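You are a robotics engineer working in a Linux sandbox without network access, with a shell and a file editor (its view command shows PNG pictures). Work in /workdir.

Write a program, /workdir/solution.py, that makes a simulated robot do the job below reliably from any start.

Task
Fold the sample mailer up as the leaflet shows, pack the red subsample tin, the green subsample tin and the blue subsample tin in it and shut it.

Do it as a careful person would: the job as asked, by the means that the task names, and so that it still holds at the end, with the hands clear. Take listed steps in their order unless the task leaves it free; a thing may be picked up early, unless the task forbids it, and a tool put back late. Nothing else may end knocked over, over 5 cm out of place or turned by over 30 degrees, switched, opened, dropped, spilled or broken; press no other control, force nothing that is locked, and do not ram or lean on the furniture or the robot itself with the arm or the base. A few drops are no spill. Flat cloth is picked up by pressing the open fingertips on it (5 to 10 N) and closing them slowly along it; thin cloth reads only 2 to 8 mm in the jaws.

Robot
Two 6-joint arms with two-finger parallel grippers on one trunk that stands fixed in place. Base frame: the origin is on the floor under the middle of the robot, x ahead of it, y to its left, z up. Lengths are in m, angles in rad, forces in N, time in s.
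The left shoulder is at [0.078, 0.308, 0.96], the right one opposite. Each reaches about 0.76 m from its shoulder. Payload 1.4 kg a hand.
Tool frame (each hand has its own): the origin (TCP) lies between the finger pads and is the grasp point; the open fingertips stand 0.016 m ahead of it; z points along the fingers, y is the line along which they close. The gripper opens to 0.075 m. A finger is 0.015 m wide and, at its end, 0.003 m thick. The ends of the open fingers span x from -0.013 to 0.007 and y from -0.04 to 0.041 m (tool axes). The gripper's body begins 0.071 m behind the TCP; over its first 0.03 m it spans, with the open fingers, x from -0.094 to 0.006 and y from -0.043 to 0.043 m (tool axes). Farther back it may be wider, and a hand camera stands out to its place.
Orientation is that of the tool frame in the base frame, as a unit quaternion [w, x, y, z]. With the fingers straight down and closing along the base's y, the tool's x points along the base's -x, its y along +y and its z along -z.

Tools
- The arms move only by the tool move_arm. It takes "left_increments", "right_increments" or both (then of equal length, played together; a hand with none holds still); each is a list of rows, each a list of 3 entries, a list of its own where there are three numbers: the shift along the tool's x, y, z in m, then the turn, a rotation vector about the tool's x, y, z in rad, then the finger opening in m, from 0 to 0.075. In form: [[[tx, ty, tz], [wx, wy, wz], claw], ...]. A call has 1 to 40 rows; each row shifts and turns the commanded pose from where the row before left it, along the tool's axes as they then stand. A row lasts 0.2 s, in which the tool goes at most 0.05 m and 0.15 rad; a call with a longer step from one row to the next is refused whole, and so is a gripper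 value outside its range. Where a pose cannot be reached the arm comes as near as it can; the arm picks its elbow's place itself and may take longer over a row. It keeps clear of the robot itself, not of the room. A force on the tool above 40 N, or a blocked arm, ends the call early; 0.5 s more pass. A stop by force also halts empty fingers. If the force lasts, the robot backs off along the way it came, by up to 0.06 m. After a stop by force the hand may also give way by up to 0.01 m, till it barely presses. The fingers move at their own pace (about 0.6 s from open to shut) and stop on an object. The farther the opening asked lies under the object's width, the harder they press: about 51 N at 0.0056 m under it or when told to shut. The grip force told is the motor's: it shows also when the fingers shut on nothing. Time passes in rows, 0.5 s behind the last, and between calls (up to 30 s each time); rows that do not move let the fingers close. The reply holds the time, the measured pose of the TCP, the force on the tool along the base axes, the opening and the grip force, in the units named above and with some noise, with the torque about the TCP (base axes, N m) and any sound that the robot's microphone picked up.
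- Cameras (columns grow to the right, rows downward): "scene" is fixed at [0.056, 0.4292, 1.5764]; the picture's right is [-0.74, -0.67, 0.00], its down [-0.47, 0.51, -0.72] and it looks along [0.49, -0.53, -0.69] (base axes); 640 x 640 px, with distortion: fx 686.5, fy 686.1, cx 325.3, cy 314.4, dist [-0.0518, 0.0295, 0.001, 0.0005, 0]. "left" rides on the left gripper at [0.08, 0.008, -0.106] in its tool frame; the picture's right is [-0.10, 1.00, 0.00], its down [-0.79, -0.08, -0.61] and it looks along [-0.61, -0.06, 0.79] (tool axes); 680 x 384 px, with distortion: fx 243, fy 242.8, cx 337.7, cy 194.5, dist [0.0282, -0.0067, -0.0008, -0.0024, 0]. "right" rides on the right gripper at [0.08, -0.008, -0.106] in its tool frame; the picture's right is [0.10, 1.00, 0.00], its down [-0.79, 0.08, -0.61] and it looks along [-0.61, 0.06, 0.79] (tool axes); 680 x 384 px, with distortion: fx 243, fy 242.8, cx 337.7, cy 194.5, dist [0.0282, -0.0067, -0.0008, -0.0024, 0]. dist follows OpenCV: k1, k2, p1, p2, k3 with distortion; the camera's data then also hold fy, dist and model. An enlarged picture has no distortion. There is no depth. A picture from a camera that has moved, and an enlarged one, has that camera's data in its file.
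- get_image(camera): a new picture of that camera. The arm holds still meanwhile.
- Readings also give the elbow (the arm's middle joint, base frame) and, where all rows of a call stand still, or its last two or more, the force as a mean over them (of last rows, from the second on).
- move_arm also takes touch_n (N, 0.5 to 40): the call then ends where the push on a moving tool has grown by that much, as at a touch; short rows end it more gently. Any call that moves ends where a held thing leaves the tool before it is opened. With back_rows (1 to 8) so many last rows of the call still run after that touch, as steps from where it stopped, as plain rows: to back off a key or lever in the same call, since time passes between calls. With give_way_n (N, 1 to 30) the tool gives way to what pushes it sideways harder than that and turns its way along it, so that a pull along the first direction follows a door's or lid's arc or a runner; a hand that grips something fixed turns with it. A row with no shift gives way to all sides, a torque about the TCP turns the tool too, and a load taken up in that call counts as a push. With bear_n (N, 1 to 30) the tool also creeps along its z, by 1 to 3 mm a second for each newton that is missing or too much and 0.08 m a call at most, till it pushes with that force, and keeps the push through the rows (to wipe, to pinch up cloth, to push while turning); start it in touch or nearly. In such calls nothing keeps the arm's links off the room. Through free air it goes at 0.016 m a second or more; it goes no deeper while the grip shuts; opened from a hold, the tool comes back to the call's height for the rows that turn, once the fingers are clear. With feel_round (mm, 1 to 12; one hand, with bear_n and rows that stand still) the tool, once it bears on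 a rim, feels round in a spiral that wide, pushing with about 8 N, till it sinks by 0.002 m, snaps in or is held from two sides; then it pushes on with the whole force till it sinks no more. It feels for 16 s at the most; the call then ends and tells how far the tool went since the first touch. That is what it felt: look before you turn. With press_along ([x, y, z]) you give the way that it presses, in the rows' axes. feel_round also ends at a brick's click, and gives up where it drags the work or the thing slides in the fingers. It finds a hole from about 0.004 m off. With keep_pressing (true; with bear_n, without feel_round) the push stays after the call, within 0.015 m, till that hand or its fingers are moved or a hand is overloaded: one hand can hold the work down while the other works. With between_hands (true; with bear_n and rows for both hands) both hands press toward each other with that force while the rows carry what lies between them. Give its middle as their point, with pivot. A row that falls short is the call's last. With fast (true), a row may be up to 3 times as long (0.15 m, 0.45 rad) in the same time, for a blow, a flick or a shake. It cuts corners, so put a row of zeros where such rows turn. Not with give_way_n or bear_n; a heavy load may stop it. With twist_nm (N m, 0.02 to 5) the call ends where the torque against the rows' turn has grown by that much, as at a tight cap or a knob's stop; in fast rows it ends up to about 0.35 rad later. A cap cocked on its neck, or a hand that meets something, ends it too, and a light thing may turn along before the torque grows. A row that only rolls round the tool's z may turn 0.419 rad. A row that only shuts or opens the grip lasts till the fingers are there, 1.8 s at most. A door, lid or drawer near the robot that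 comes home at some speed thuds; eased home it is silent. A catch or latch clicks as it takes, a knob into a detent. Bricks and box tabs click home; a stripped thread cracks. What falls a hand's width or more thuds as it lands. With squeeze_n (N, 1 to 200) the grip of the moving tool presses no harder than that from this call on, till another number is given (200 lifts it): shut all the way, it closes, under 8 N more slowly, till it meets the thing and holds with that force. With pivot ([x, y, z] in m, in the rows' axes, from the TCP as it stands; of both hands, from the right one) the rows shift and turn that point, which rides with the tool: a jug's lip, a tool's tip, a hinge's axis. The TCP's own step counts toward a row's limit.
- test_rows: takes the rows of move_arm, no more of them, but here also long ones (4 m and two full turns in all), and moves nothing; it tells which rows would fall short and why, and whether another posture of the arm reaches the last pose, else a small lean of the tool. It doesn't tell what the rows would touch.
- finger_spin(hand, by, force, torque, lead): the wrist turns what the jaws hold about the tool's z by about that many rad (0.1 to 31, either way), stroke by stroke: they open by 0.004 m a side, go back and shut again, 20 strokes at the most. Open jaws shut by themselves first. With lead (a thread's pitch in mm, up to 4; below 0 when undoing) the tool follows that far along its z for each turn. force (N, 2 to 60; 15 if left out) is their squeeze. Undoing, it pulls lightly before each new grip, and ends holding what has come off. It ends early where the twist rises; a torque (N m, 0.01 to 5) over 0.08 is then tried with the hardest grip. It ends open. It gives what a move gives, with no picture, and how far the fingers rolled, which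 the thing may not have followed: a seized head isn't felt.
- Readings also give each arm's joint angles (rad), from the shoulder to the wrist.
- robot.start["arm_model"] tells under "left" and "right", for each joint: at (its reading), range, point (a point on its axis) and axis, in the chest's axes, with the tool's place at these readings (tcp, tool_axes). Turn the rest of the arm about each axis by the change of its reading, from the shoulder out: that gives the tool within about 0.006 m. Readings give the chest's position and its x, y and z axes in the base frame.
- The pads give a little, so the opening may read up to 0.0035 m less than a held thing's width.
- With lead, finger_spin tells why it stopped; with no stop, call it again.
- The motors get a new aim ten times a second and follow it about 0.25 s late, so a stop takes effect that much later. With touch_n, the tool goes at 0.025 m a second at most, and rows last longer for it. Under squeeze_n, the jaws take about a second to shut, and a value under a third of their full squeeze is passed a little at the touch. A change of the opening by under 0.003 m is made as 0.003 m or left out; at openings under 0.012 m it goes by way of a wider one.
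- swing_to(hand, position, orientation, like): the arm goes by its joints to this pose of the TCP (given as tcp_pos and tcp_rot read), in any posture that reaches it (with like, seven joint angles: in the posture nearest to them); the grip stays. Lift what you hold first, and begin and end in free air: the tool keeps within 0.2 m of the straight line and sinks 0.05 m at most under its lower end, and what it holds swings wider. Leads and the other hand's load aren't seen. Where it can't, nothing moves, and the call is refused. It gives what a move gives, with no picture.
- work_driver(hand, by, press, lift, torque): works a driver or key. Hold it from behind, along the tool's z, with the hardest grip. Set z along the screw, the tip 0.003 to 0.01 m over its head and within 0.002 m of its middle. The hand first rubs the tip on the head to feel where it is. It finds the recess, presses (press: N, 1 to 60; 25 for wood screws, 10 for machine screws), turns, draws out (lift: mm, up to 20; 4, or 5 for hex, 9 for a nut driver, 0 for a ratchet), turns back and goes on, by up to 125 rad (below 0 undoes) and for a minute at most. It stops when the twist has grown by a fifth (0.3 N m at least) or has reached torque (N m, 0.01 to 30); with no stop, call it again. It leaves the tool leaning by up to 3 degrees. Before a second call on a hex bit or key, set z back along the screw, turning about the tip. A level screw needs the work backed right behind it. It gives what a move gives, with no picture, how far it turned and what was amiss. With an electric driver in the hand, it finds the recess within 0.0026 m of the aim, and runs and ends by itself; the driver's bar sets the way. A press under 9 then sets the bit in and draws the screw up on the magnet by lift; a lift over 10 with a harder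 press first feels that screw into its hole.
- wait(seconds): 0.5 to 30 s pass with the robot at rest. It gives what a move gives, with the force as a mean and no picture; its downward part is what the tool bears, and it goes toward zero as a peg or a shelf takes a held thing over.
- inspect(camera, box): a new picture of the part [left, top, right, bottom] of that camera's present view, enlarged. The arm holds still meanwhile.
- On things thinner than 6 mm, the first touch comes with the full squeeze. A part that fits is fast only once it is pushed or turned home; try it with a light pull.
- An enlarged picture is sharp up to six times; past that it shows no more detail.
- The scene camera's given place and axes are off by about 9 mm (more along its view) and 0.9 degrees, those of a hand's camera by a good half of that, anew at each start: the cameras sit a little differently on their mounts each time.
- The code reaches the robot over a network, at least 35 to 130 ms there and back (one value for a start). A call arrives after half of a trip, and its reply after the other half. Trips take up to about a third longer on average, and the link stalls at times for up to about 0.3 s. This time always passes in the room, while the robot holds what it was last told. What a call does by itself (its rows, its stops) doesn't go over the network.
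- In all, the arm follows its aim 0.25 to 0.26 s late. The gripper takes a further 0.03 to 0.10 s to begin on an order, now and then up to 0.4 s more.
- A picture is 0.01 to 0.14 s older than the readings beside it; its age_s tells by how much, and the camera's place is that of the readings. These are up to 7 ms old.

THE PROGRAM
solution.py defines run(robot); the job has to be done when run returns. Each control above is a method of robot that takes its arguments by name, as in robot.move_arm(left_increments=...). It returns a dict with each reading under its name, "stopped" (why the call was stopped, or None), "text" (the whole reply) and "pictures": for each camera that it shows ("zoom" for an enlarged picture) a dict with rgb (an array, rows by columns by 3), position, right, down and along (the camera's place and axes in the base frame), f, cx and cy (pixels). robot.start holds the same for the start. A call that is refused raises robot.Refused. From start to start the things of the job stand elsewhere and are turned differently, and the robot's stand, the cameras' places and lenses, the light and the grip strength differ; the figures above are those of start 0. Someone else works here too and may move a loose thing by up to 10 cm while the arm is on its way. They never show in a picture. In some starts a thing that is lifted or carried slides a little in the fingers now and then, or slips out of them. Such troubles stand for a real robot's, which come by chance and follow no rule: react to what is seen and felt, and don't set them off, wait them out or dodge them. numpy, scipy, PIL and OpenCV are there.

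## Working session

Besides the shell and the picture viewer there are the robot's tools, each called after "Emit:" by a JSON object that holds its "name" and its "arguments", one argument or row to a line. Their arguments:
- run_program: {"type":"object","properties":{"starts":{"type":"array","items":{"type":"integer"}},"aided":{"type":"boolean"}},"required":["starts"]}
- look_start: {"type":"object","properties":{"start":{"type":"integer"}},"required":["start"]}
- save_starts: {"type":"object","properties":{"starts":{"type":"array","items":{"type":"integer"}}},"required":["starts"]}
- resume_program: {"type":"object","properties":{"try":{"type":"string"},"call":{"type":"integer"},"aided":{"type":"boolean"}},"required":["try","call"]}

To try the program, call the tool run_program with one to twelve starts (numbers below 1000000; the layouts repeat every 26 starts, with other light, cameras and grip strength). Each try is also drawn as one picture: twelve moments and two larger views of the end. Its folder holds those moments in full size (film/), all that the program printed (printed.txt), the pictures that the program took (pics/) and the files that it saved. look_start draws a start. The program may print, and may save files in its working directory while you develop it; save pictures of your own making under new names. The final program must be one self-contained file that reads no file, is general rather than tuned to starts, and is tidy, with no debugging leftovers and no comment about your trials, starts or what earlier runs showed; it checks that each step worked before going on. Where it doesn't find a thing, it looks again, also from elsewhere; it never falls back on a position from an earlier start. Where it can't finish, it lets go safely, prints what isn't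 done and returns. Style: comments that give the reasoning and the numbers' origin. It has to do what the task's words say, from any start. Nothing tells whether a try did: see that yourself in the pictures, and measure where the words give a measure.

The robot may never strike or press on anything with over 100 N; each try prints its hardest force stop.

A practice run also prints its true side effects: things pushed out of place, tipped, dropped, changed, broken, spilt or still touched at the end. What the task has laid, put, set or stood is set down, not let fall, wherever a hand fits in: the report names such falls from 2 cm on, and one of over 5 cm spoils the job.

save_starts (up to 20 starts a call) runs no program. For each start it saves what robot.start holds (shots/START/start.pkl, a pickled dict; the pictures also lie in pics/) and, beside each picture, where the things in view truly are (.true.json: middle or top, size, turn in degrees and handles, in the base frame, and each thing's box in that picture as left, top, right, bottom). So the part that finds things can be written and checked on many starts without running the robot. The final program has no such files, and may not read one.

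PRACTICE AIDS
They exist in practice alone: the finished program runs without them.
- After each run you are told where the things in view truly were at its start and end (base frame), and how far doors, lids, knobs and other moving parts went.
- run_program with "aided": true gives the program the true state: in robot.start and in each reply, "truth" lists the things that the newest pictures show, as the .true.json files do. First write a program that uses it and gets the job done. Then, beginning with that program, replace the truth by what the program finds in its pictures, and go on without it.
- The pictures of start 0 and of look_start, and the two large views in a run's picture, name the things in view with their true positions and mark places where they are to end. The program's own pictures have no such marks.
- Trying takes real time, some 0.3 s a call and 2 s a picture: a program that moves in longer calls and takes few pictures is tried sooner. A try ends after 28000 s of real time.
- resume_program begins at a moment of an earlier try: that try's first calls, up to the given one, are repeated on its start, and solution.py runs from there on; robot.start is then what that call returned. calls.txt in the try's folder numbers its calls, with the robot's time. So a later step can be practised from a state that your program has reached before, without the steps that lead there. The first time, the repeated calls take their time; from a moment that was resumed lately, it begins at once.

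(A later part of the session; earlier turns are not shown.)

Emit:
{"name": "run_program", "arguments": {
  "starts": [400,401,402,403,404,405,406,407,408,409,410,411]
}}

```text
start 400: the program ran to its end; ended at 1352 s after 770 calls; force stops 0; side effects: none; picture: runs/153_start400/film.png
truly, at the start (base frame, m): sample mailer middle [0.46, -0.147, 0.741], turned -7.0 degrees; subsample tin middle [0.387, 0.285, 0.749], turned 127.0 degrees; sample mailer inside top [0.461, -0.143, 0.743], turned -7.0 degrees; subsample tin middle [0.677, 0.117, 0.749], turned -16.0 degrees; subsample tin middle [0.585, -0.324, 0.749], turned 100.0 degrees; sample mailer left front ear middle [0.339, -0.211, 0.741], turned to -0.0 degrees (shut 90.0, open 0.0); sample mailer left outer wall middle [0.339, -0.132, 0.741], turned to -0.0 degrees (shut 90.0, open 0.0); sample mailer left wall top middle [0.307, -0.128, 0.741], turned to -0.0 degrees (shut 90.0, open 0.0); sample mailer left inner wall middle [0.276, -0.124, 0.741], turned to -0.0 degrees (shut 90.0, open 0.0); sample mailer front wall middle [0.45, -0.227, 0.741], turned to 0.0 degrees (shut 90.0, open 0.0); sample mailer left back ear middle [0.359, -0.055, 0.741], turned to 0.0 degrees (shut 90.0, open 0.0); sample mailer back wall middle [0.471, -0.067, 0.741], turned to -0.0 degrees (shut 90.0, open 0.0); sample mailer left lid wing middle [0.378, 0.024, 0.741], turned to 0.0 degrees (shut 90.0, open 0.0); sample mailer right front ear middle [0.562, -0.24, 0.741], turned to -0.0 degrees (shut 90.0, open 0.0); sample mailer right outer wall middle [0.582, -0.163, 0.741], turned to -0.0 degrees (shut 90.0, open 0.0); sample mailer lid middle [0.481, 0.011, 0.741], turned to -0.0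 degrees (shut 90.0, open 0.0)
truly, at the end (base frame, m): sample mailer middle [0.419, -0.04, 0.741], turned -95.0 degrees; subsample tin middle [0.418, -0.042, 0.752], turned 41.0 degrees; sample mailer inside top [0.423, -0.04, 0.743], turned -95.0 degrees; subsample tin middle [0.422, 0.004, 0.752], turned -92.0 degrees; subsample tin middle [0.408, -0.089, 0.752], turned 174.0 degrees; sample mailer right wall top middle [0.412, -0.13, 0.799], turned to 93.9 degrees (shut 90.0, open 0.0); sample mailer left wall top middle [0.427, 0.05, 0.799], turned to 94.2 degrees (shut 90.0, open 0.0); sample mailer right front ear middle [0.382, -0.127, 0.769], turned to 89.4 degrees (shut 90.0, open 0.0); sample mailer right outer wall middle [0.411, -0.133, 0.771], turned to 89.5 degrees (shut 90.0, open 0.0); sample mailer right inner wall middle [0.412, -0.126, 0.771], turned to 85.4 degrees (shut 90.0, open 0.0); sample mailer right lid wing middle [0.414, -0.12, 0.776], turned to 96.0 degrees (shut 90.0, open 0.0); sample mailer left front ear middle [0.398, 0.052, 0.769], turned to 89.4 degrees (shut 90.0, open 0.0); sample mailer left outer wall middle [0.427, 0.053, 0.771], turned to 89.5 degrees (shut 90.0, open 0.0); sample mailer left inner wall middle [0.427, 0.046, 0.771], turned to 85.1 degrees (shut 90.0, open 0.0); sample mailer left lid wing middle [0.427, 0.04, 0.776], turned to 94.5 degrees (shut 90.0, open 0.0); sample mailer lid middle [0.42, -0.04, 0.797], turned to 91.5 degrees (shut 90.0, open 0.0)
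truly, parts that move: sample mailer left front ear turns from 90 (shut) to 0 (open) degrees: -0 at the start, -0 to 136.8 on the way, 89.4 at the end; sample mailer left outer wall turns from 90 (shut) to 0 (open) degrees: -0 at the start, -0.1 to 90.5 on the way, 89.5 at the end; sample mailer left wall top turns from 90 (shut) to 0 (open) degrees: -0 at the start, -0.7 to 97.9 on the way, 94.2 at the end; sample mailer left inner wall turns from 90 (shut) to 0 (open) degrees: -0 at the start, -0 to 99.8 on the way, 85.1 at the end; sample mailer front wall turns from 90 (shut) to 0 (open) degrees: 0 at the start, 0 to 103.2 on the way, 89.3 at the end; sample mailer left back ear turns from 90 (shut) to 0 (open) degrees: 0 at the start, -68.5 to 133.6 on the way, 89.5 at the end; sample mailer back wall turns from 90 (shut) to 0 (open) degrees: -0 at the start, -0 to 159.7 on the way, 91.2 at the end; sample mailer left lid wing turns from 90 (shut) to 0 (open) degrees: 0 at the start, 0 to 160.7 on the way, 94.5 at the end
The mailer is folded, packed and shut.

start 401: the program ran to its end; ended at 1262 s after 724 calls; force stops 0; side effects: none; picture: runs/153_start401/film.png
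truly, at the start (base frame, m): sample mailer middle [0.445, -0.053, 0.741], turned -104.0 degrees; subsample tin middle [0.421, 0.299, 0.749], turned 26.0 degrees; sample mailer inside top [0.448, -0.054, 0.743], turned -104.0 degrees; subsample tin middle [0.592, 0.284, 0.749], turned -141.0 degrees; subsample tin middle [0.525, -0.369, 0.749], turned 44.0 degrees; sample mailer right front ear middle [0.341, -0.144, 0.741], turned to -0.0 degrees (shut 90.0, open 0.0); sample mailer right outer wall middle [0.416, -0.173, 0.741], turned to -0.0 degrees (shut 90.0, open 0.0); sample mailer front wall middle [0.367, -0.035, 0.741], turned to 0.0 degrees (shut 90.0, open 0.0); sample mailer right wall top middle [0.408, -0.204, 0.741], turned to -0.0 degrees (shut 90.0, open 0.0); sample mailer right inner wall middle [0.401, -0.235, 0.741], turned to -0.0 degrees (shut 90.0, open 0.0); sample mailer left front ear middle [0.394, 0.074, 0.741], turned to -0.0 degrees (shut 90.0, open 0.0); sample mailer right back ear middle [0.495, -0.181, 0.741], turned to 0.0 degrees (shut 90.0, open 0.0); sample mailer back wall middle [0.523, -0.072, 0.741], turned to -0.0 degrees (shut 90.0, open 0.0); sample mailer left wall top middle [0.481, 0.097, 0.741], turned to -0.0 degrees (shut 90.0, open 0.0); sample mailer left outer wall middle [0.473, 0.066, 0.741], turned to -0.0 degrees (shut 90.0, open 0.0); sample mailer left inner wall middle [0.488, 0.128, 0.741], turned to -0.0 degrees (shut 90.0, open 0.0)
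truly, at the end (base frame, m): sample mailer middle [0.421, -0.031, 0.741], turned -92.0 degrees; subsample tin middle [0.419, -0.031, 0.752], turned -63.0 degrees; sample mailer inside top [0.425, -0.032, 0.743], turned -92.0 degrees; subsample tin middle [0.422, 0.019, 0.752], turned 130.0 degrees; subsample tin middle [0.418, -0.077, 0.752], turned 139.0 degrees; sample mailer right wall top middle [0.418, -0.122, 0.799], turned to 93.5 degrees (shut 90.0, open 0.0); sample mailer left wall top middle [0.425, 0.059, 0.799], turned to 93.4 degrees (shut 90.0, open 0.0); sample mailer right front ear middle [0.389, -0.12, 0.769], turned to 89.4 degrees (shut 90.0, open 0.0); sample mailer right outer wall middle [0.418, -0.125, 0.771], turned to 89.5 degrees (shut 90.0, open 0.0); sample mailer left front ear middle [0.395, 0.06, 0.769], turned to 89.4 degrees (shut 90.0, open 0.0); sample mailer right inner wall middle [0.418, -0.118, 0.771], turned to 85.8 degrees (shut 90.0, open 0.0); sample mailer right lid wing middle [0.419, -0.111, 0.776], turned to 96.0 degrees (shut 90.0, open 0.0); sample mailer left outer wall middle [0.425, 0.062, 0.771], turned to 89.5 degrees (shut 90.0, open 0.0); sample mailer left inner wall middle [0.424, 0.055, 0.771], turned to 85.8 degrees (shut 90.0, open 0.0); sample mailer left lid wing middle [0.425, 0.048, 0.776], turned to 95.2 degrees (shut 90.0, open 0.0); sample mailer lid middle [0.422, -0.032, 0.797], turned to 91.5 degrees (shut 90.0, open 0.0)
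truly, parts that move: sample mailer right front ear turns from 90 (shut) to 0 (open) degrees: -0 at the start, -0 to 138.9 on the way, 89.4 at the end; sample mailer right outer wall turns from 90 (shut) to 0 (open) degrees: -0 at the start, -0.1 to 90.4 on the way, 89.5 at the end; sample mailer front wall turns from 90 (shut) to 0 (open) degrees: 0 at the start, 0 to 99.3 on the way, 89.2 at the end; sample mailer right wall top turns from 90 (shut) to 0 (open) degrees: -0 at the start, -0.8 to 95 on the way, 93.5 at the end; sample mailer right inner wall turns from 90 (shut) to 0 (open) degrees: -0 at the start, -0 to 111.2 on the way, 85.8 at the end; sample mailer left front ear turns from 90 (shut) to 0 (open) degrees: -0 at the start, -0 to 141.6 on the way, 89.4 at the end; sample mailer right back ear turns from 90 (shut) to 0 (open) degrees: 0 at the start, -74.1 to 135.8 on the way, 89.4 at the end; sample mailer back wall turns from 90 (shut) to 0 (open) degrees: -0 at the start, -0 to 161.3 on the way, 91.2 at the end
The mailer is folded, packed and shut.

start 402: the program ran to its end; ended at 1337 s after 758 calls; force stops 0; side effects: none; picture: runs/153_start402/film.png
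truly, at the start (base frame, m): sample mailer middle [0.393, -0.122, 0.741], turned -122.0 degrees; subsample tin middle [0.372, 0.135, 0.749], turned -176.0 degrees; sample mailer inside top [0.396, -0.124, 0.743], turned -122.0 degrees; subsample tin middle [0.575, 0.235, 0.749], turned 168.0 degrees; subsample tin middle [0.297, -0.367, 0.749], turned -157.0 degrees; sample mailer left front ear middle [0.385, 0.015, 0.741], turned to -0.0 degrees (shut 90.0, open 0.0); sample mailer front wall middle [0.325, -0.08, 0.741], turned to 0.0 degrees (shut 90.0, open 0.0); sample mailer left outer wall middle [0.457, -0.018, 0.741], turned to -0.0 degrees (shut 90.0, open 0.0); sample mailer left wall top middle [0.474, 0.01, 0.741], turned to -0.0 degrees (shut 90.0, open 0.0); sample mailer left inner wall middle [0.491, 0.036, 0.741], turned to -0.0 degrees (shut 90.0, open 0.0); sample mailer right front ear middle [0.266, -0.176, 0.741], turned to -0.0 degrees (shut 90.0, open 0.0); sample mailer right outer wall middle [0.328, -0.226, 0.741], turned to -0.0 degrees (shut 90.0, open 0.0); sample mailer right wall top middle [0.311, -0.254, 0.741], turned to -0.0 degrees (shut 90.0, open 0.0); sample mailer right inner wall middle [0.295, -0.281, 0.741], turned to -0.0 degrees (shut 90.0, open 0.0); sample mailer right back ear middle [0.401, -0.259, 0.741], turned to 0.0 degrees (shut 90.0, open 0.0); sample mailer left back ear middle [0.519, -0.068, 0.741], turned to 0.0 degrees (shut 90.0, open 0.0)
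truly, at the end (base frame, m): sample mailer middle [0.415, -0.036, 0.741], turned -96.0 degrees; subsample tin middle [0.41, -0.036, 0.752], turned 118.0 degrees; sample mailer inside top [0.419, -0.036, 0.743], turned -96.0 degrees; subsample tin middle [0.414, 0.008, 0.752], turned 82.0 degrees; subsample tin middle [0.408, -0.085, 0.752], turned -58.0 degrees; sample mailer right wall top middle [0.406, -0.125, 0.799], turned to 93.9 degrees (shut 90.0, open 0.0); sample mailer left wall top middle [0.424, 0.054, 0.799], turned to 93.9 degrees (shut 90.0, open 0.0); sample mailer right outer wall middle [0.405, -0.129, 0.771], turned to 89.5 degrees (shut 90.0, open 0.0); sample mailer right front ear middle [0.376, -0.122, 0.769], turned to 89.4 degrees (shut 90.0, open 0.0); sample mailer right inner wall middle [0.406, -0.122, 0.771], turned to 85.4 degrees (shut 90.0, open 0.0); sample mailer right lid wing middle [0.408, -0.116, 0.776], turned to 94.3 degrees (shut 90.0, open 0.0); sample mailer left front ear middle [0.395, 0.057, 0.769], turned to 89.4 degrees (shut 90.0, open 0.0); sample mailer left outer wall middle [0.424, 0.057, 0.771], turned to 89.5 degrees (shut 90.0, open 0.0); sample mailer left inner wall middle [0.423, 0.05, 0.771], turned to 85.4 degrees (shut 90.0, open 0.0); sample mailer left lid wing middle [0.424, 0.045, 0.776], turned to 93.0 degrees (shut 90.0, open 0.0); sample mailer lid middle [0.415, -0.036, 0.797], turned to 91.5 degrees (shut 90.0, open 0.0)
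truly, parts that move: sample mailer left front ear turns from 90 (shut) to 0 (open) degrees: -0 at the start, -0 to 140.5 on the way, 89.4 at the end; sample mailer front wall turns from 90 (shut) to 0 (open) degrees: 0 at the start, 0 to 102.5 on the way, 89.3 at the end; sample mailer left outer wall turns from 90 (shut) to 0 (open) degrees: -0 at the start, -0.1 to 90.5 on the way, 89.5 at the end; sample mailer left wall top turns from 90 (shut) to 0 (open) degrees: -0 at the start, -1 to 94.9 on the way, 93.9 at the end; sample mailer left inner wall turns from 90 (shut) to 0 (open) degrees: -0 at the start, -0 to 111.4 on the way, 85.4 at the end; sample mailer right front ear turns from 90 (shut) to 0 (open) degrees: -0 at the start, -0 to 140 on the way, 89.4 at the end; sample mailer right outer wall turns from 90 (shut) to 0 (open) degrees: -0 at the start, -0.1 to 90.4 on the way, 89.5 at the end; sample mailer right wall top turns from 90 (shut) to 0 (open) degrees: -0 at the start, -0.8 to 94.9 on the way, 93.9 at the end
The mailer is folded, packed and shut.

start 403: the program ran to its end; ended at 1366 s after 813 calls; force stops 0; side effects: none; picture: runs/153_start403/film.png
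truly, at the start (base frame, m): sample mailer middle [0.375, -0.171, 0.741], turned -136.0 degrees; subsample tin middle [0.294, 0.106, 0.749], turned -40.0 degrees; sample mailer inside top [0.378, -0.174, 0.743], turned -136.0 degrees; subsample tin middle [0.541, 0.161, 0.749], turned 125.0 degrees; subsample tin middle [0.544, -0.459, 0.749], turned 126.0 degrees; sample mailer right outer wall middle [0.286, -0.255, 0.741], turned to -0.0 degrees (shut 90.0, open 0.0); sample mailer right wall top middle [0.263, -0.278, 0.741], turned to -0.0 degrees (shut 90.0, open 0.0); sample mailer right back ear middle [0.348, -0.306, 0.741], turned to 0.0 degrees (shut 90.0, open 0.0); sample mailer right front ear middle [0.239, -0.191, 0.741], turned to -0.0 degrees (shut 90.0, open 0.0); sample mailer right inner wall middle [0.24, -0.299, 0.741], turned to -0.0 degrees (shut 90.0, open 0.0); sample mailer back wall middle [0.431, -0.229, 0.741], turned to -0.0 degrees (shut 90.0, open 0.0); sample mailer front wall middle [0.32, -0.113, 0.741], turned to 0.0 degrees (shut 90.0, open 0.0); sample mailer right lid wing middle [0.411, -0.357, 0.741], turned to 0.0 degrees (shut 90.0, open 0.0); sample mailer lid middle [0.485, -0.286, 0.741], turned to -0.0 degrees (shut 90.0, open 0.0); sample mailer left outer wall middle [0.464, -0.086, 0.741], turned to -0.0 degrees (shut 90.0, open 0.0); sample mailer left back ear middle [0.511, -0.15, 0.741], turned to 0.0 degrees (shut 90.0, open 0.0)
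truly, at the end (base frame, m): sample mailer middle [0.41, -0.034, 0.741], turned -95.0 degrees; subsample tin middle [0.411, -0.036, 0.752], turned -76.0 degrees; sample mailer inside top [0.414, -0.034, 0.743], turned -95.0 degrees; subsample tin middle [0.413, 0.011, 0.752], turned 48.0 degrees; subsample tin middle [0.405, -0.08, 0.752], turned -130.0 degrees; sample mailer right wall top middle [0.403, -0.124, 0.799], turned to 93.7 degrees (shut 90.0, open 0.0); sample mailer left wall top middle [0.418, 0.056, 0.799], turned to 93.3 degrees (shut 90.0, open 0.0); sample mailer right outer wall middle [0.403, -0.127, 0.771], turned to 89.5 degrees (shut 90.0, open 0.0); sample mailer right front ear middle [0.374, -0.122, 0.769], turned to 89.4 degrees (shut 90.0, open 0.0); sample mailer right inner wall middle [0.403, -0.12, 0.771], turned to 85.6 degrees (shut 90.0, open 0.0); sample mailer right lid wing middle [0.405, -0.114, 0.776], turned to 94.1 degrees (shut 90.0, open 0.0); sample mailer left front ear middle [0.388, 0.058, 0.769], turned to 89.4 degrees (shut 90.0, open 0.0); sample mailer left outer wall middle [0.418, 0.059, 0.771], turned to 89.5 degrees (shut 90.0, open 0.0); sample mailer left inner wall middle [0.417, 0.052, 0.771], turned to 86.0 degrees (shut 90.0, open 0.0); sample mailer left lid wing middle [0.418, 0.046, 0.776], turned to 93.3 degrees (shut 90.0, open 0.0); sample mailer lid middle [0.411, -0.034, 0.797], turned to 91.5 degrees (shut 90.0, open 0.0)
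truly, parts that move: sample mailer right outer wall turns from 90 (shut) to 0 (open) degrees: -0 at the start, -0.1 to 90.5 on the way, 89.5 at the end; sample mailer right wall top turns from 90 (shut) to 0 (open) degrees: -0 at the start, -0.8 to 99 on the way, 93.7 at the end; sample mailer right back ear turns from 90 (shut) to 0 (open) degrees: 0 at the start, -71.9 to 134.4 on the way, 89.5 at the end; sample mailer right front ear turns from 90 (shut) to 0 (open) degrees: -0 at the start, -0 to 141.1 on the way, 89.4 at the end; sample mailer right inner wall turns from 90 (shut) to 0 (open) degrees: -0 at the start, -0 to 102.6 on the way, 85.6 at the end; sample mailer back wall turns from 90 (shut) to 0 (open) degrees: -0 at the start, -0 to 160.6 on the way, 91.2 at the end; sample mailer front wall turns from 90 (shut) to 0 (open) degrees: 0 at the start, 0 to 100 on the way, 89.3 at the end; sample mailer right lid wing turns from 90 (shut) to 0 (open) degrees: 0 at the start, -22 to 160.1 on the way, 94.1 at the end
Could not pack the red tin yet: the red tin is not where it was.
The mailer is folded, packed and shut.

start 404: the program ran to its end; ended at 1383 s after 783 calls; force stops 0; side effects: none; picture: runs/153_start404/film.png
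truly, at the start (base frame, m): sample mailer middle [0.415, -0.036, 0.741], turned -94.0 degrees; subsample tin middle [0.647, 0.247, 0.749], turned -32.0 degrees; sample mailer inside top [0.419, -0.037, 0.743], turned -94.0 degrees; subsample tin middle [0.669, 0.095, 0.749], turned 157.0 degrees; subsample tin middle [0.541, -0.316, 0.749], turned -140.0 degrees; sample mailer left inner wall middle [0.428, 0.15, 0.741], turned to -0.0 degrees (shut 90.0, open 0.0); sample mailer left wall top middle [0.426, 0.118, 0.741], turned to -0.0 degrees (shut 90.0, open 0.0); sample mailer left front ear middle [0.344, 0.081, 0.741], turned to -0.0 degrees (shut 90.0, open 0.0); sample mailer left outer wall middle [0.423, 0.086, 0.741], turned to -0.0 degrees (shut 90.0, open 0.0); sample mailer right front ear middle [0.329, -0.143, 0.741], turned to -0.0 degrees (shut 90.0, open 0.0); sample mailer front wall middle [0.335, -0.031, 0.741], turned to -0.0 degrees (shut 90.0, open 0.0); sample mailer right outer wall middle [0.407, -0.158, 0.741], turned to -0.0 degrees (shut 90.0, open 0.0); sample mailer left back ear middle [0.502, 0.071, 0.741], turned to 0.0 degrees (shut 90.0, open 0.0); sample mailer right wall top middle [0.405, -0.191, 0.741], turned to -0.0 degrees (shut 90.0, open 0.0); sample mailer right inner wall middle [0.402, -0.222, 0.741], turned to -0.0 degrees (shut 90.0, open 0.0); sample mailer right back ear middle [0.486, -0.154, 0.741], turned to 0.0 degrees (shut 90.0, open 0.0)
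truly, at the end (base frame, m): sample mailer middle [0.412, -0.04, 0.741], turned -97.0 degrees; subsample tin middle [0.408, -0.037, 0.752], turned -121.0 degrees; sample mailer inside top [0.416, -0.041, 0.743], turned -97.0 degrees; subsample tin middle [0.415, 0.012, 0.752], turned 77.0 degrees; subsample tin middle [0.404, -0.088, 0.752], turned -56.0 degrees; sample mailer right wall top middle [0.401, -0.13, 0.799], turned to 93.6 degrees (shut 90.0, open 0.0); sample mailer right outer wall middle [0.4, -0.133, 0.771], turned to 89.5 degrees (shut 90.0, open 0.0); sample mailer right front ear middle [0.372, -0.126, 0.769], turned to 89.4 degrees (shut 90.0, open 0.0); sample mailer left wall top middle [0.423, 0.049, 0.799], turned to 94.0 degrees (shut 90.0, open 0.0); sample mailer right inner wall middle [0.401, -0.126, 0.771], turned to 85.7 degrees (shut 90.0, open 0.0); sample mailer right lid wing middle [0.403, -0.12, 0.776], turned to 95.5 degrees (shut 90.0, open 0.0); sample mailer left front ear middle [0.394, 0.053, 0.769], turned to 89.4 degrees (shut 90.0, open 0.0); sample mailer left outer wall middle [0.423, 0.053, 0.771], turned to 89.5 degrees (shut 90.0, open 0.0); sample mailer left inner wall middle [0.422, 0.046, 0.771], turned to 85.3 degrees (shut 90.0, open 0.0); sample mailer left lid wing middle [0.423, 0.04, 0.776], turned to 94.0 degrees (shut 90.0, open 0.0); sample mailer lid middle [0.412, -0.04, 0.797], turned to 91.5 degrees (shut 90.0, open 0.0)
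truly, parts that move: sample mailer left inner wall turns from 90 (shut) to 0 (open) degrees: -0 at the start, -0 to 103.8 on the way, 85.3 at the end; sample mailer left wall top turns from 90 (shut) to 0 (open) degrees: -0 at the start, -1 to 95 on the way, 94 at the end; sample mailer left front ear turns from 90 (shut) to 0 (open) degrees: -0 at the start, -0 to 134.3 on the way, 89.4 at the end; sample mailer left outer wall turns from 90 (shut) to 0 (open) degrees: -0 at the start, -0.1 to 90.4 on the way, 89.5 at the end; sample mailer right front ear turns from 90 (shut) to 0 (open) degrees: -0 at the start, -0 to 137.8 on the way, 89.4 at the end; sample mailer front wall turns from 90 (shut) to 0 (open) degrees: -0 at the start, -0 to 106.9 on the way, 89.3 at the end; sample mailer right outer wall turns from 90 (shut) to 0 (open) degrees: -0 at the start, -0.1 to 90.5 on the way, 89.5 at the end; sample mailer left back ear turns from 90 (shut) to 0 (open) degrees: 0 at the start, -39.3 to 131 on the way, 89.5 at the end
The mailer is folded, packed and shut.

start 405: the program ran to its end; ended at 1296 s after 725 calls; force stops 0; side effects: none; picture: runs/153_start405/film.png
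truly, at the start (base frame, m): sample mailer middle [0.427, -0.042, 0.741], turned -97.0 degrees; subsample tin middle [0.498, 0.216, 0.749], turned -120.0 degrees; sample mailer inside top [0.431, -0.042, 0.743], turned -97.0 degrees; subsample tin middle [0.609, 0.157, 0.749], turned -179.0 degrees; subsample tin middle [0.563, -0.313, 0.749], turned -100.0 degrees; sample mailer right front ear middle [0.336, -0.144, 0.741], turned to -0.0 degrees (shut 90.0, open 0.0); sample mailer left front ear middle [0.361, 0.079, 0.741], turned to -0.0 degrees (shut 90.0, open 0.0); sample mailer left inner wall middle [0.448, 0.144, 0.741], turned to -0.0 degrees (shut 90.0, open 0.0); sample mailer left wall top middle [0.445, 0.112, 0.741], turned to -0.0 degrees (shut 90.0, open 0.0); sample mailer front wall middle [0.347, -0.032, 0.741], turned to 0.0 degrees (shut 90.0, open 0.0); sample mailer right outer wall middle [0.413, -0.163, 0.741], turned to -0.0 degrees (shut 90.0, open 0.0); sample mailer left outer wall middle [0.441, 0.08, 0.741], turned to -0.0 degrees (shut 90.0, open 0.0); sample mailer right wall top middle [0.409, -0.195, 0.741], turned to -0.0 degrees (shut 90.0, open 0.0); sample mailer right inner wall middle [0.406, -0.227, 0.741], turned to -0.0 degrees (shut 90.0, open 0.0); sample mailer left back ear middle [0.518, 0.061, 0.741], turned to 0.0 degrees (shut 90.0, open 0.0); sample mailer right back ear middle [0.493, -0.162, 0.741], turned to 0.0 degrees (shut 90.0, open 0.0)
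truly, at the end (base frame, m): sample mailer middle [0.406, -0.036, 0.741], turned -95.0 degrees; subsample tin middle [0.404, -0.035, 0.752], turned 156.0 degrees; sample mailer inside top [0.41, -0.036, 0.743], turned -95.0 degrees; subsample tin middle [0.407, 0.011, 0.752], turned 101.0 degrees; subsample tin middle [0.4, -0.087, 0.752], turned -17.0 degrees; sample mailer right wall top middle [0.397, -0.126, 0.799], turned to 93.3 degrees (shut 90.0, open 0.0); sample mailer left wall top middle [0.414, 0.054, 0.799], turned to 93.8 degrees (shut 90.0, open 0.0); sample mailer right outer wall middle [0.397, -0.129, 0.771], turned to 89.5 degrees (shut 90.0, open 0.0); sample mailer right front ear middle [0.368, -0.123, 0.769], turned to 89.4 degrees (shut 90.0, open 0.0); sample mailer right inner wall middle [0.398, -0.122, 0.771], turned to 86.0 degrees (shut 90.0, open 0.0); sample mailer right lid wing middle [0.399, -0.117, 0.776], turned to 93.0 degrees (shut 90.0, open 0.0); sample mailer left front ear middle [0.385, 0.056, 0.769], turned to 89.4 degrees (shut 90.0, open 0.0); sample mailer left outer wall middle [0.414, 0.057, 0.771], turned to 89.5 degrees (shut 90.0, open 0.0); sample mailer left inner wall middle [0.414, 0.05, 0.771], turned to 85.5 degrees (shut 90.0, open 0.0); sample mailer left lid wing middle [0.414, 0.044, 0.776], turned to 94.3 degrees (shut 90.0, open 0.0); sample mailer lid middle [0.406, -0.036, 0.797], turned to 91.5 degrees (shut 90.0, open 0.0)
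truly, parts that move: sample mailer right front ear turns from 90 (shut) to 0 (open) degrees: -0 at the start, -0 to 140.7 on the way, 89.4 at the end; sample mailer left front ear turns from 90 (shut) to 0 (open) degrees: -0 at the start, -0 to 138.7 on the way, 89.4 at the end; sample mailer left inner wall turns from 90 (shut) to 0 (open) degrees: -0 at the start, -0 to 111.2 on the way, 85.5 at the end; sample mailer left wall top turns from 90 (shut) to 0 (open) degrees: -0 at the start, -1 to 95 on the way, 93.8 at the end; sample mailer front wall turns from 90 (shut) to 0 (open) degrees: 0 at the start, 0 to 104.8 on the way, 89.3 at the end; sample mailer right outer wall turns from 90 (shut) to 0 (open) degrees: -0 at the start, -0.1 to 90.4 on the way, 89.5 at the end; sample mailer left outer wall turns from 90 (shut) to 0 (open) degrees: -0 at the start, -0.1 to 90.5 on the way, 89.5 at the end; sample mailer right wall top turns from 90 (shut) to 0 (open) degrees: -0 at the start, -0.6 to 94.6 on the way, 93.3 at the end
The mailer is folded, packed and shut.

start 406: the program ran to its end; ended at 1518 s after 868 calls; force stops 0; side effects: none; picture: runs/153_start406/film.png
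truly, at the start (base frame, m): sample mailer middle [0.463, -0.223, 0.741], turned 165.0 degrees; subsample tin middle [0.456, 0.127, 0.749], turned -116.0 degrees; sample mailer inside top [0.462, -0.227, 0.743], turned 165.0 degrees; subsample tin middle [0.514, -0.038, 0.749], turned -82.0 degrees; subsample tin middle [0.654, -0.468, 0.749], turned 108.0 degrees; sample mailer right back ear middle [0.333, -0.27, 0.741], turned to 0.0 degrees (shut 90.0, open 0.0); sample mailer right wall top middle [0.313, -0.183, 0.741], turned to -0.0 degrees (shut 90.0, open 0.0); sample mailer right lid wing middle [0.321, -0.35, 0.741], turned to 0.0 degrees (shut 90.0, open 0.0); sample mailer right outer wall middle [0.344, -0.191, 0.741], turned to -0.0 degrees (shut 90.0, open 0.0); sample mailer right inner wall middle [0.283, -0.174, 0.741], turned to -0.0 degrees (shut 90.0, open 0.0); sample mailer right front ear middle [0.375, -0.118, 0.741], turned to -0.0 degrees (shut 90.0, open 0.0); sample mailer back wall middle [0.441, -0.301, 0.741], turned to -0.0 degrees (shut 90.0, open 0.0); sample mailer lid middle [0.421, -0.377, 0.741], turned to -0.0 degrees (shut 90.0, open 0.0); sample mailer tuck flap middle [0.401, -0.45, 0.741], turned to -0.0 degrees (shut 90.0, open 0.0); sample mailer front wall middle [0.484, -0.146, 0.741], turned to 0.0 degrees (shut 90.0, open 0.0); sample mailer left back ear middle [0.55, -0.329, 0.741], turned to 0.0 degrees (shut 90.0, open 0.0)
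truly, at the end (base frame, m): sample mailer middle [0.421, -0.038, 0.741], turned -96.0 degrees; subsample tin middle [0.423, 0.012, 0.752], turned 173.0 degrees; sample mailer inside top [0.425, -0.039, 0.743], turned -96.0 degrees; subsample tin middle [0.418, -0.036, 0.752], turned -31.0 degrees; subsample tin middle [0.413, -0.085, 0.752], turned -119.0 degrees; sample mailer right wall top middle [0.411, -0.128, 0.799], turned to 93.3 degrees (shut 90.0, open 0.0); sample mailer left wall top middle [0.43, 0.052, 0.799], turned to 93.1 degrees (shut 90.0, open 0.0); sample mailer right outer wall middle [0.411, -0.131, 0.771], turned to 89.5 degrees (shut 90.0, open 0.0); sample mailer right front ear middle [0.382, -0.125, 0.769], turned to 89.4 degrees (shut 90.0, open 0.0); sample mailer left front ear middle [0.401, 0.055, 0.769], turned to 89.4 degrees (shut 90.0, open 0.0); sample mailer right inner wall middle [0.412, -0.124, 0.771], turned to 86.0 degrees (shut 90.0, open 0.0); sample mailer right lid wing middle [0.413, -0.118, 0.776], turned to 94.4 degrees (shut 90.0, open 0.0); sample mailer left outer wall middle [0.431, 0.055, 0.771], turned to 89.5 degrees (shut 90.0, open 0.0); sample mailer left inner wall middle [0.43, 0.048, 0.771], turned to 86.2 degrees (shut 90.0, open 0.0); sample mailer left lid wing middle [0.43, 0.042, 0.776], turned to 94.6 degrees (shut 90.0, open 0.0); sample mailer lid middle [0.421, -0.038, 0.797], turned to 91.5 degrees (shut 90.0, open 0.0)
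truly, parts that move: sample mailer right back ear turns from 90 (shut) to 0 (open) degrees: 0 at the start, -71.2 to 136.8 on the way, 89.5 at the end; sample mailer right wall top turns from 90 (shut) to 0 (open) degrees: -0 at the start, -0.7 to 95 on the way, 93.3 at the end; sample mailer right lid wing turns from 90 (shut) to 0 (open) degrees: 0 at the start, -21.4 to 160.5 on the way, 94.4 at the end; sample mailer right outer wall turns from 90 (shut) to 0 (open) degrees: -0 at the start, -0.1 to 90.4 on the way, 89.5 at the end; sample mailer right inner wall turns from 90 (shut) to 0 (open) degrees: -0 at the start, -0 to 111 on the way, 86 at the end; sample mailer right front ear turns from 90 (shut) to 0 (open) degrees: -0 at the start, -0.1 to 138.4 on the way, 89.4 at the end; sample mailer back wall turns from 90 (shut) to 0 (open) degrees: -0 at the start, -0 to 160.4 on the way, 91.2 at the end; sample mailer lid turns from 90 (shut) to 0 (open) degrees: -0 at the start, -44.7 to 91.5 on the way, 91.5 at the end
Could not put the blue tin aside yet: the blue tin is not where it was.
Could not put the blue tin aside yet: the blue tin is not in the fingers.
The mailer is folded, packed and shut.

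start 407: the program ran to its end; ended at 1385 s after 781 calls; force stops 0; side effects: none; picture: runs/153_start407/film.png
truly, at the start (base frame, m): sample mailer middle [0.465, 0.022, 0.741], turned -93.0 degrees; subsample tin middle [0.772, 0.128, 0.749], turned -102.0 degrees; sample mailer inside top [0.469, 0.022, 0.743], turned -93.0 degrees; subsample tin middle [0.71, 0.21, 0.749], turned 112.0 degrees; subsample tin middle [0.485, -0.235, 0.749], turned -46.0 degrees; sample mailer left front ear middle [0.391, 0.138, 0.741], turned to -0.0 degrees (shut 90.0, open 0.0); sample mailer left wall top middle [0.472, 0.177, 0.741], turned to -0.0 degrees (shut 90.0, open 0.0); sample mailer left outer wall middle [0.471, 0.145, 0.741], turned to -0.0 degrees (shut 90.0, open 0.0); sample mailer left inner wall middle [0.473, 0.209, 0.741], turned to -0.0 degrees (shut 90.0, open 0.0); sample mailer right front ear middle [0.381, -0.086, 0.741], turned to -0.0 degrees (shut 90.0, open 0.0); sample mailer front wall middle [0.385, 0.026, 0.741], turned to -0.0 degrees (shut 90.0, open 0.0); sample mailer right inner wall middle [0.456, -0.164, 0.741], turned to 0.0 degrees (shut 90.0, open 0.0); sample mailer right wall top middle [0.458, -0.132, 0.741], turned to -0.0 degrees (shut 90.0, open 0.0); sample mailer left back ear middle [0.549, 0.131, 0.741], turned to 0.0 degrees (shut 90.0, open 0.0); sample mailer right outer wall middle [0.459, -0.1, 0.741], turned to -0.0 degrees (shut 90.0, open 0.0); sample mailer back wall middle [0.546, 0.019, 0.741], turned to -0.0 degrees (shut 90.0, open 0.0)
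truly, at the end (base frame, m): sample mailer middle [0.436, -0.035, 0.741], turned -91.0 degrees; subsample tin middle [0.434, -0.035, 0.752], turned -173.0 degrees; sample mailer inside top [0.44, -0.036, 0.743], turned -91.0 degrees; subsample tin middle [0.431, 0.018, 0.752], turned 31.0 degrees; subsample tin middle [0.433, -0.083, 0.752], turned 30.0 degrees; sample mailer right wall top middle [0.435, -0.126, 0.799], turned to 93.8 degrees (shut 90.0, open 0.0); sample mailer left wall top middle [0.437, 0.055, 0.799], turned to 93.6 degrees (shut 90.0, open 0.0); sample mailer right front ear middle [0.405, -0.125, 0.769], turned to 89.4 degrees (shut 90.0, open 0.0); sample mailer right outer wall middle [0.434, -0.129, 0.771], turned to 89.5 degrees (shut 90.0, open 0.0); sample mailer right inner wall middle [0.435, -0.122, 0.771], turned to 85.5 degrees (shut 90.0, open 0.0); sample mailer left front ear middle [0.408, 0.055, 0.769], turned to 89.4 degrees (shut 90.0, open 0.0); sample mailer right lid wing middle [0.436, -0.115, 0.776], turned to 96.2 degrees (shut 90.0, open 0.0); sample mailer left outer wall middle [0.437, 0.058, 0.771], turned to 89.5 degrees (shut 90.0, open 0.0); sample mailer left inner wall middle [0.437, 0.051, 0.771], turned to 85.7 degrees (shut 90.0, open 0.0); sample mailer left lid wing middle [0.438, 0.045, 0.776], turned to 94.3 degrees (shut 90.0, open 0.0); sample mailer lid middle [0.436, -0.035, 0.797], turned to 91.5 degrees (shut 90.0, open 0.0)
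truly, parts that move: sample mailer left front ear turns from 90 (shut) to 0 (open) degrees: -0 at the start, -0 to 134.9 on the way, 89.4 at the end; sample mailer left wall top turns from 90 (shut) to 0 (open) degrees: -0 at the start, -0.8 to 95 on the way, 93.6 at the end; sample mailer left outer wall turns from 90 (shut) to 0 (open) degrees: -0 at the start, -0.1 to 90.5 on the way, 89.5 at the end; sample mailer left inner wall turns from 90 (shut) to 0 (open) degrees: -0 at the start, -0 to 110.4 on the way, 85.7 at the end; sample mailer right front ear turns from 90 (shut) to 0 (open) degrees: -0 at the start, -0 to 141.2 on the way, 89.4 at the end; sample mailer front wall turns from 90 (shut) to 0 (open) degrees: -0 at the start, -0 to 101.8 on the way, 89.3 at the end; sample mailer right inner wall turns from 90 (shut) to 0 (open) degrees: 0 at the start, 0 to 110.8 on the way, 85.5 at the end; sample mailer right wall top turns from 90 (shut) to 0 (open) degrees: -0 at the start, -0.6 to 99.1 on the way, 93.8 at the end
The mailer is folded, packed and shut.

start 408: the program ran to its end; ended at 1480 s after 853 calls; force stops 0; side effects: none; picture: runs/153_start408/film.png
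truly, at the start (base frame, m): sample mailer middle [0.488, -0.065, 0.741], turned 98.0 degrees; subsample tin middle [0.449, 0.198, 0.749], turned -142.0 degrees; sample mailer inside top [0.484, -0.065, 0.743], turned 98.0 degrees; subsample tin middle [0.431, 0.301, 0.749], turned -116.0 degrees; subsample tin middle [0.348, -0.286, 0.749], turned 64.0 degrees; sample mailer lid middle [0.33, -0.086, 0.741], turned to -0.0 degrees (shut 90.0, open 0.0); sample mailer tuck flap middle [0.255, -0.096, 0.741], turned to -0.0 degrees (shut 90.0, open 0.0); sample mailer left lid wing middle [0.343, -0.189, 0.741], turned to 0.0 degrees (shut 90.0, open 0.0); sample mailer back wall middle [0.408, -0.076, 0.741], turned to -0.0 degrees (shut 90.0, open 0.0); sample mailer right lid wing middle [0.316, 0.016, 0.741], turned to 0.0 degrees (shut 90.0, open 0.0); sample mailer left back ear middle [0.424, -0.187, 0.741], turned to 0.0 degrees (shut 90.0, open 0.0); sample mailer right back ear middle [0.394, 0.036, 0.741], turned to 0.0 degrees (shut 90.0, open 0.0); sample mailer right inner wall middle [0.463, 0.12, 0.741], turned to 0.0 degrees (shut 90.0, open 0.0); sample mailer left outer wall middle [0.504, -0.186, 0.741], turned to -0.0 degrees (shut 90.0, open 0.0); sample mailer right wall top middle [0.467, 0.089, 0.741], turned to -0.0 degrees (shut 90.0, open 0.0); sample mailer left wall top middle [0.508, -0.218, 0.741], turned to -0.0 degrees (shut 90.0, open 0.0)
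truly, at the end (base frame, m): sample mailer middle [0.422, -0.037, 0.741], turned -96.0 degrees; subsample tin middle [0.419, -0.033, 0.752], turned 152.0 degrees; sample mailer inside top [0.426, -0.037, 0.743], turned -96.0 degrees; subsample tin middle [0.426, 0.017, 0.752], turned 149.0 degrees; subsample tin middle [0.415, -0.083, 0.752], turned 146.0 degrees; sample mailer right wall top middle [0.413, -0.127, 0.799], turned to 93.6 degrees (shut 90.0, open 0.0); sample mailer left wall top middle [0.431, 0.053, 0.799], turned to 93.5 degrees (shut 90.0, open 0.0); sample mailer right front ear middle [0.384, -0.124, 0.769], turned to 89.4 degrees (shut 90.0, open 0.0); sample mailer right outer wall middle [0.413, -0.13, 0.771], turned to 89.5 degrees (shut 90.0, open 0.0); sample mailer right inner wall middle [0.414, -0.123, 0.771], turned to 85.6 degrees (shut 90.0, open 0.0); sample mailer right lid wing middle [0.415, -0.116, 0.776], turned to 96.0 degrees (shut 90.0, open 0.0); sample mailer left front ear middle [0.401, 0.056, 0.769], turned to 89.4 degrees (shut 90.0, open 0.0); sample mailer left outer wall middle [0.431, 0.056, 0.771], turned to 89.5 degrees (shut 90.0, open 0.0); sample mailer left inner wall middle [0.43, 0.049, 0.771], turned to 85.8 degrees (shut 90.0, open 0.0); sample mailer left lid wing middle [0.431, 0.043, 0.776], turned to 95.2 degrees (shut 90.0, open 0.0); sample mailer lid middle [0.422, -0.037, 0.797], turned to 91.5 degrees (shut 90.0, open 0.0)
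truly, parts that move: sample mailer lid turns from 90 (shut) to 0 (open) degrees: -0 at the start, -49.3 to 91.5 on the way, 91.5 at the end; sample mailer tuck flap turns from 90 (shut) to 0 (open) degrees: -0 at the start, -0 to 116.4 on the way, 88 at the end; sample mailer left lid wing turns from 90 (shut) to 0 (open) degrees: 0 at the start, -0.1 to 161.8 on the way, 95.2 at the end; sample mailer back wall turns from 90 (shut) to 0 (open) degrees: -0 at the start, -0.1 to 160.6 on the way, 91.2 at the end; sample mailer right lid wing turns from 90 (shut) to 0 (open) degrees: 0 at the start, -22.9 to 162.9 on the way, 96 at the end; sample mailer left back ear turns from 90 (shut) to 0 (open) degrees: 0 at the start, -71.9 to 140.5 on the way, 89.5 at the end; sample mailer right back ear turns from 90 (shut) to 0 (open) degrees: 0 at the start, -71.9 to 140.2 on the way, 89.5 at the end; sample mailer right inner wall turns from 90 (shut) to 0 (open) degrees: 0 at the start, 0 to 111.2 on the way, 85.6 at the end
Could not pack the red tin yet: the red tin is not where it was.
The mailer is folded, packed and shut.

start 409: the program ran to its end; ended at 1360 s after 597 calls; force stops 1, the hardest at 40 N; side effects: none; picture: runs/153_start409/film.png
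truly, at the start (base frame, m): sample mailer middle [0.465, -0.161, 0.741], turned 171.0 degrees; subsample tin middle [0.623, 0.161, 0.749], turned -120.0 degrees; sample mailer inside top [0.465, -0.165, 0.743], turned 171.0 degrees; subsample tin middle [0.399, 0.238, 0.749], turned 63.0 degrees; subsample tin middle [0.631, -0.433, 0.749], turned 163.0 degrees; sample mailer right back ear middle [0.342, -0.223, 0.741], turned to 0.0 degrees (shut 90.0, open 0.0); sample mailer right lid wing middle [0.339, -0.304, 0.741], turned to 0.0 degrees (shut 90.0, open 0.0); sample mailer right outer wall middle [0.344, -0.143, 0.741], turned to -0.0 degrees (shut 90.0, open 0.0); sample mailer right wall top middle [0.312, -0.138, 0.741], turned to -0.0 degrees (shut 90.0, open 0.0); sample mailer right inner wall middle [0.281, -0.134, 0.741], turned to -0.0 degrees (shut 90.0, open 0.0); sample mailer right front ear middle [0.366, -0.066, 0.741], turned to -0.0 degrees (shut 90.0, open 0.0); sample mailer back wall middle [0.453, -0.241, 0.741], turned to -0.0 degrees (shut 90.0, open 0.0); sample mailer lid middle [0.441, -0.319, 0.741], turned to -0.0 degrees (shut 90.0, open 0.0); sample mailer tuck flap middle [0.43, -0.393, 0.741], turned to -0.0 degrees (shut 90.0, open 0.0); sample mailer front wall middle [0.477, -0.082, 0.741], turned to 0.0 degrees (shut 90.0, open 0.0); sample mailer left lid wing middle [0.543, -0.335, 0.741], turned to 0.0 degrees (shut 90.0, open 0.0)
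truly, at the end (base frame, m): sample mailer middle [0.336, -0.217, 0.794], turned -75.0 degrees; subsample tin middle [0.587, 0.221, 0.749], turned -115.0 degrees; sample mailer inside top [0.338, -0.217, 0.79], turned -75.0 degrees; subsample tin middle [0.404, 0.32, 0.749], turned 77.0 degrees; subsample tin middle [0.591, -0.437, 0.749], turned 162.0 degrees; sample mailer right front ear middle [0.386, -0.298, 0.826], turned to 85.8 degrees (shut 90.0, open 0.0); sample mailer front wall middle [0.363, -0.209, 0.847], turned to 89.3 degrees (shut 90.0, open 0.0); sample mailer right outer wall middle [0.387, -0.319, 0.796], turned to 51.5 degrees (shut 90.0, open 0.0); sample mailer right inner wall middle [0.422, -0.299, 0.797], turned to 55.3 degrees (shut 90.0, open 0.0); sample mailer right wall top middle [0.416, -0.329, 0.797], turned to 52.8 degrees (shut 90.0, open 0.0); sample mailer right back ear middle [0.388, -0.299, 0.766], turned to 85.3 degrees (shut 90.0, open 0.0); sample mailer left front ear middle [0.34, -0.123, 0.823], turned to 89.4 degrees (shut 90.0, open 0.0); sample mailer back wall middle [0.366, -0.21, 0.743], turned to 88.7 degrees (shut 90.0, open 0.0); sample mailer left inner wall middle [0.345, -0.126, 0.794], turned to 98.9 degrees (shut 90.0, open 0.0); sample mailer left outer wall middle [0.341, -0.119, 0.794], turned to 89.6 degrees (shut 90.0, open 0.0); sample mailer left wall top middle [0.37, -0.115, 0.794], turned to 80.3 degrees (shut 90.0, open 0.0)
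truly, parts that move: sample mailer right back ear turns from 90 (shut) to 0 (open) degrees: 0 at the start, -74.2 to 141.4 on the way, 85.3 at the end; sample mailer right lid wing turns from 90 (shut) to 0 (open) degrees: 0 at the start, -23.5 to 28 on the way, -3.8 at the end; sample mailer right outer wall turns from 90 (shut) to 0 (open) degrees: -0 at the start, -0.1 to 90.4 on the way, 51.5 at the end; sample mailer right wall top turns from 90 (shut) to 0 (open) degrees: -0 at the start, -0.6 to 90.7 on the way, 52.8 at the end; sample mailer right inner wall turns from 90 (shut) to 0 (open) degrees: -0 at the start, -0 to 101.2 on the way, 55.3 at the end; sample mailer right front ear turns from 90 (shut) to 0 (open) degrees: -0 at the start, -0.1 to 138.2 on the way, 85.8 at the end; sample mailer back wall turns from 90 (shut) to 0 (open) degrees: -0 at the start, -0.1 to 161.3 on the way, 88.7 at the end; sample mailer lid turns from 90 (shut) to 0 (open) degrees: -0 at the start, -12.9 to 8.3 on the way, 0.2 at the end
Could not roll the right inner wall down till it clicks yet: stopped in row 1 (left hand): the force on the tool passed its limit at 40 N (the readings are from after the stop); the commanded pose is now the measured one.
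Stopped: the mailer is not seen. Not done: roll the right inner wall down till it clicks; open the lid wide; press the left wall's top flat; press the right wall's top flat; pack the red tin; pack the green tin; pack the blue tin; crease the right wing; fold the right wing in; crease the left wing; fold the left wing in; fold the tuck flap; crease the lid; put the tuck flap inside the front wall; press the lid shut.

start 410: the program ran to its end; ended at 1664 s after 934 calls; force stops 0; side effects: none; picture: runs/153_start410/film.png
truly, at the start (base frame, m): sample mailer middle [0.485, -0.113, 0.741], turned 50.0 degrees; subsample tin middle [0.506, 0.1, 0.749], turned -42.0 degrees; sample mailer inside top [0.482, -0.11, 0.743], turned 50.0 degrees; subsample tin middle [0.412, 0.194, 0.749], turned 155.0 degrees; subsample tin middle [0.445, -0.557, 0.749], turned -172.0 degrees; sample mailer left inner wall middle [0.366, -0.256, 0.741], turned to -0.0 degrees (shut 90.0, open 0.0); sample mailer left wall top middle [0.386, -0.232, 0.741], turned to -0.0 degrees (shut 90.0, open 0.0); sample mailer left back ear middle [0.353, -0.148, 0.741], turned to 0.0 degrees (shut 90.0, open 0.0); sample mailer left outer wall middle [0.407, -0.207, 0.741], turned to -0.0 degrees (shut 90.0, open 0.0); sample mailer tuck flap middle [0.306, 0.038, 0.741], turned to -0.0 degrees (shut 90.0, open 0.0); sample mailer left lid wing middle [0.297, -0.089, 0.741], turned to 0.0 degrees (shut 90.0, open 0.0); sample mailer left front ear middle [0.474, -0.25, 0.741], turned to -0.0 degrees (shut 90.0, open 0.0); sample mailer lid middle [0.363, -0.01, 0.741], turned to -0.0 degrees (shut 90.0, open 0.0); sample mailer back wall middle [0.424, -0.061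, 0.741], turned to -0.0 degrees (shut 90.0, open 0.0); sample mailer right lid wing middle [0.43, 0.069, 0.741], turned to 0.0 degrees (shut 90.0, open 0.0); sample mailer front wall middle [0.547, -0.165, 0.741], turned to 0.0 degrees (shut 90.0, open 0.0)
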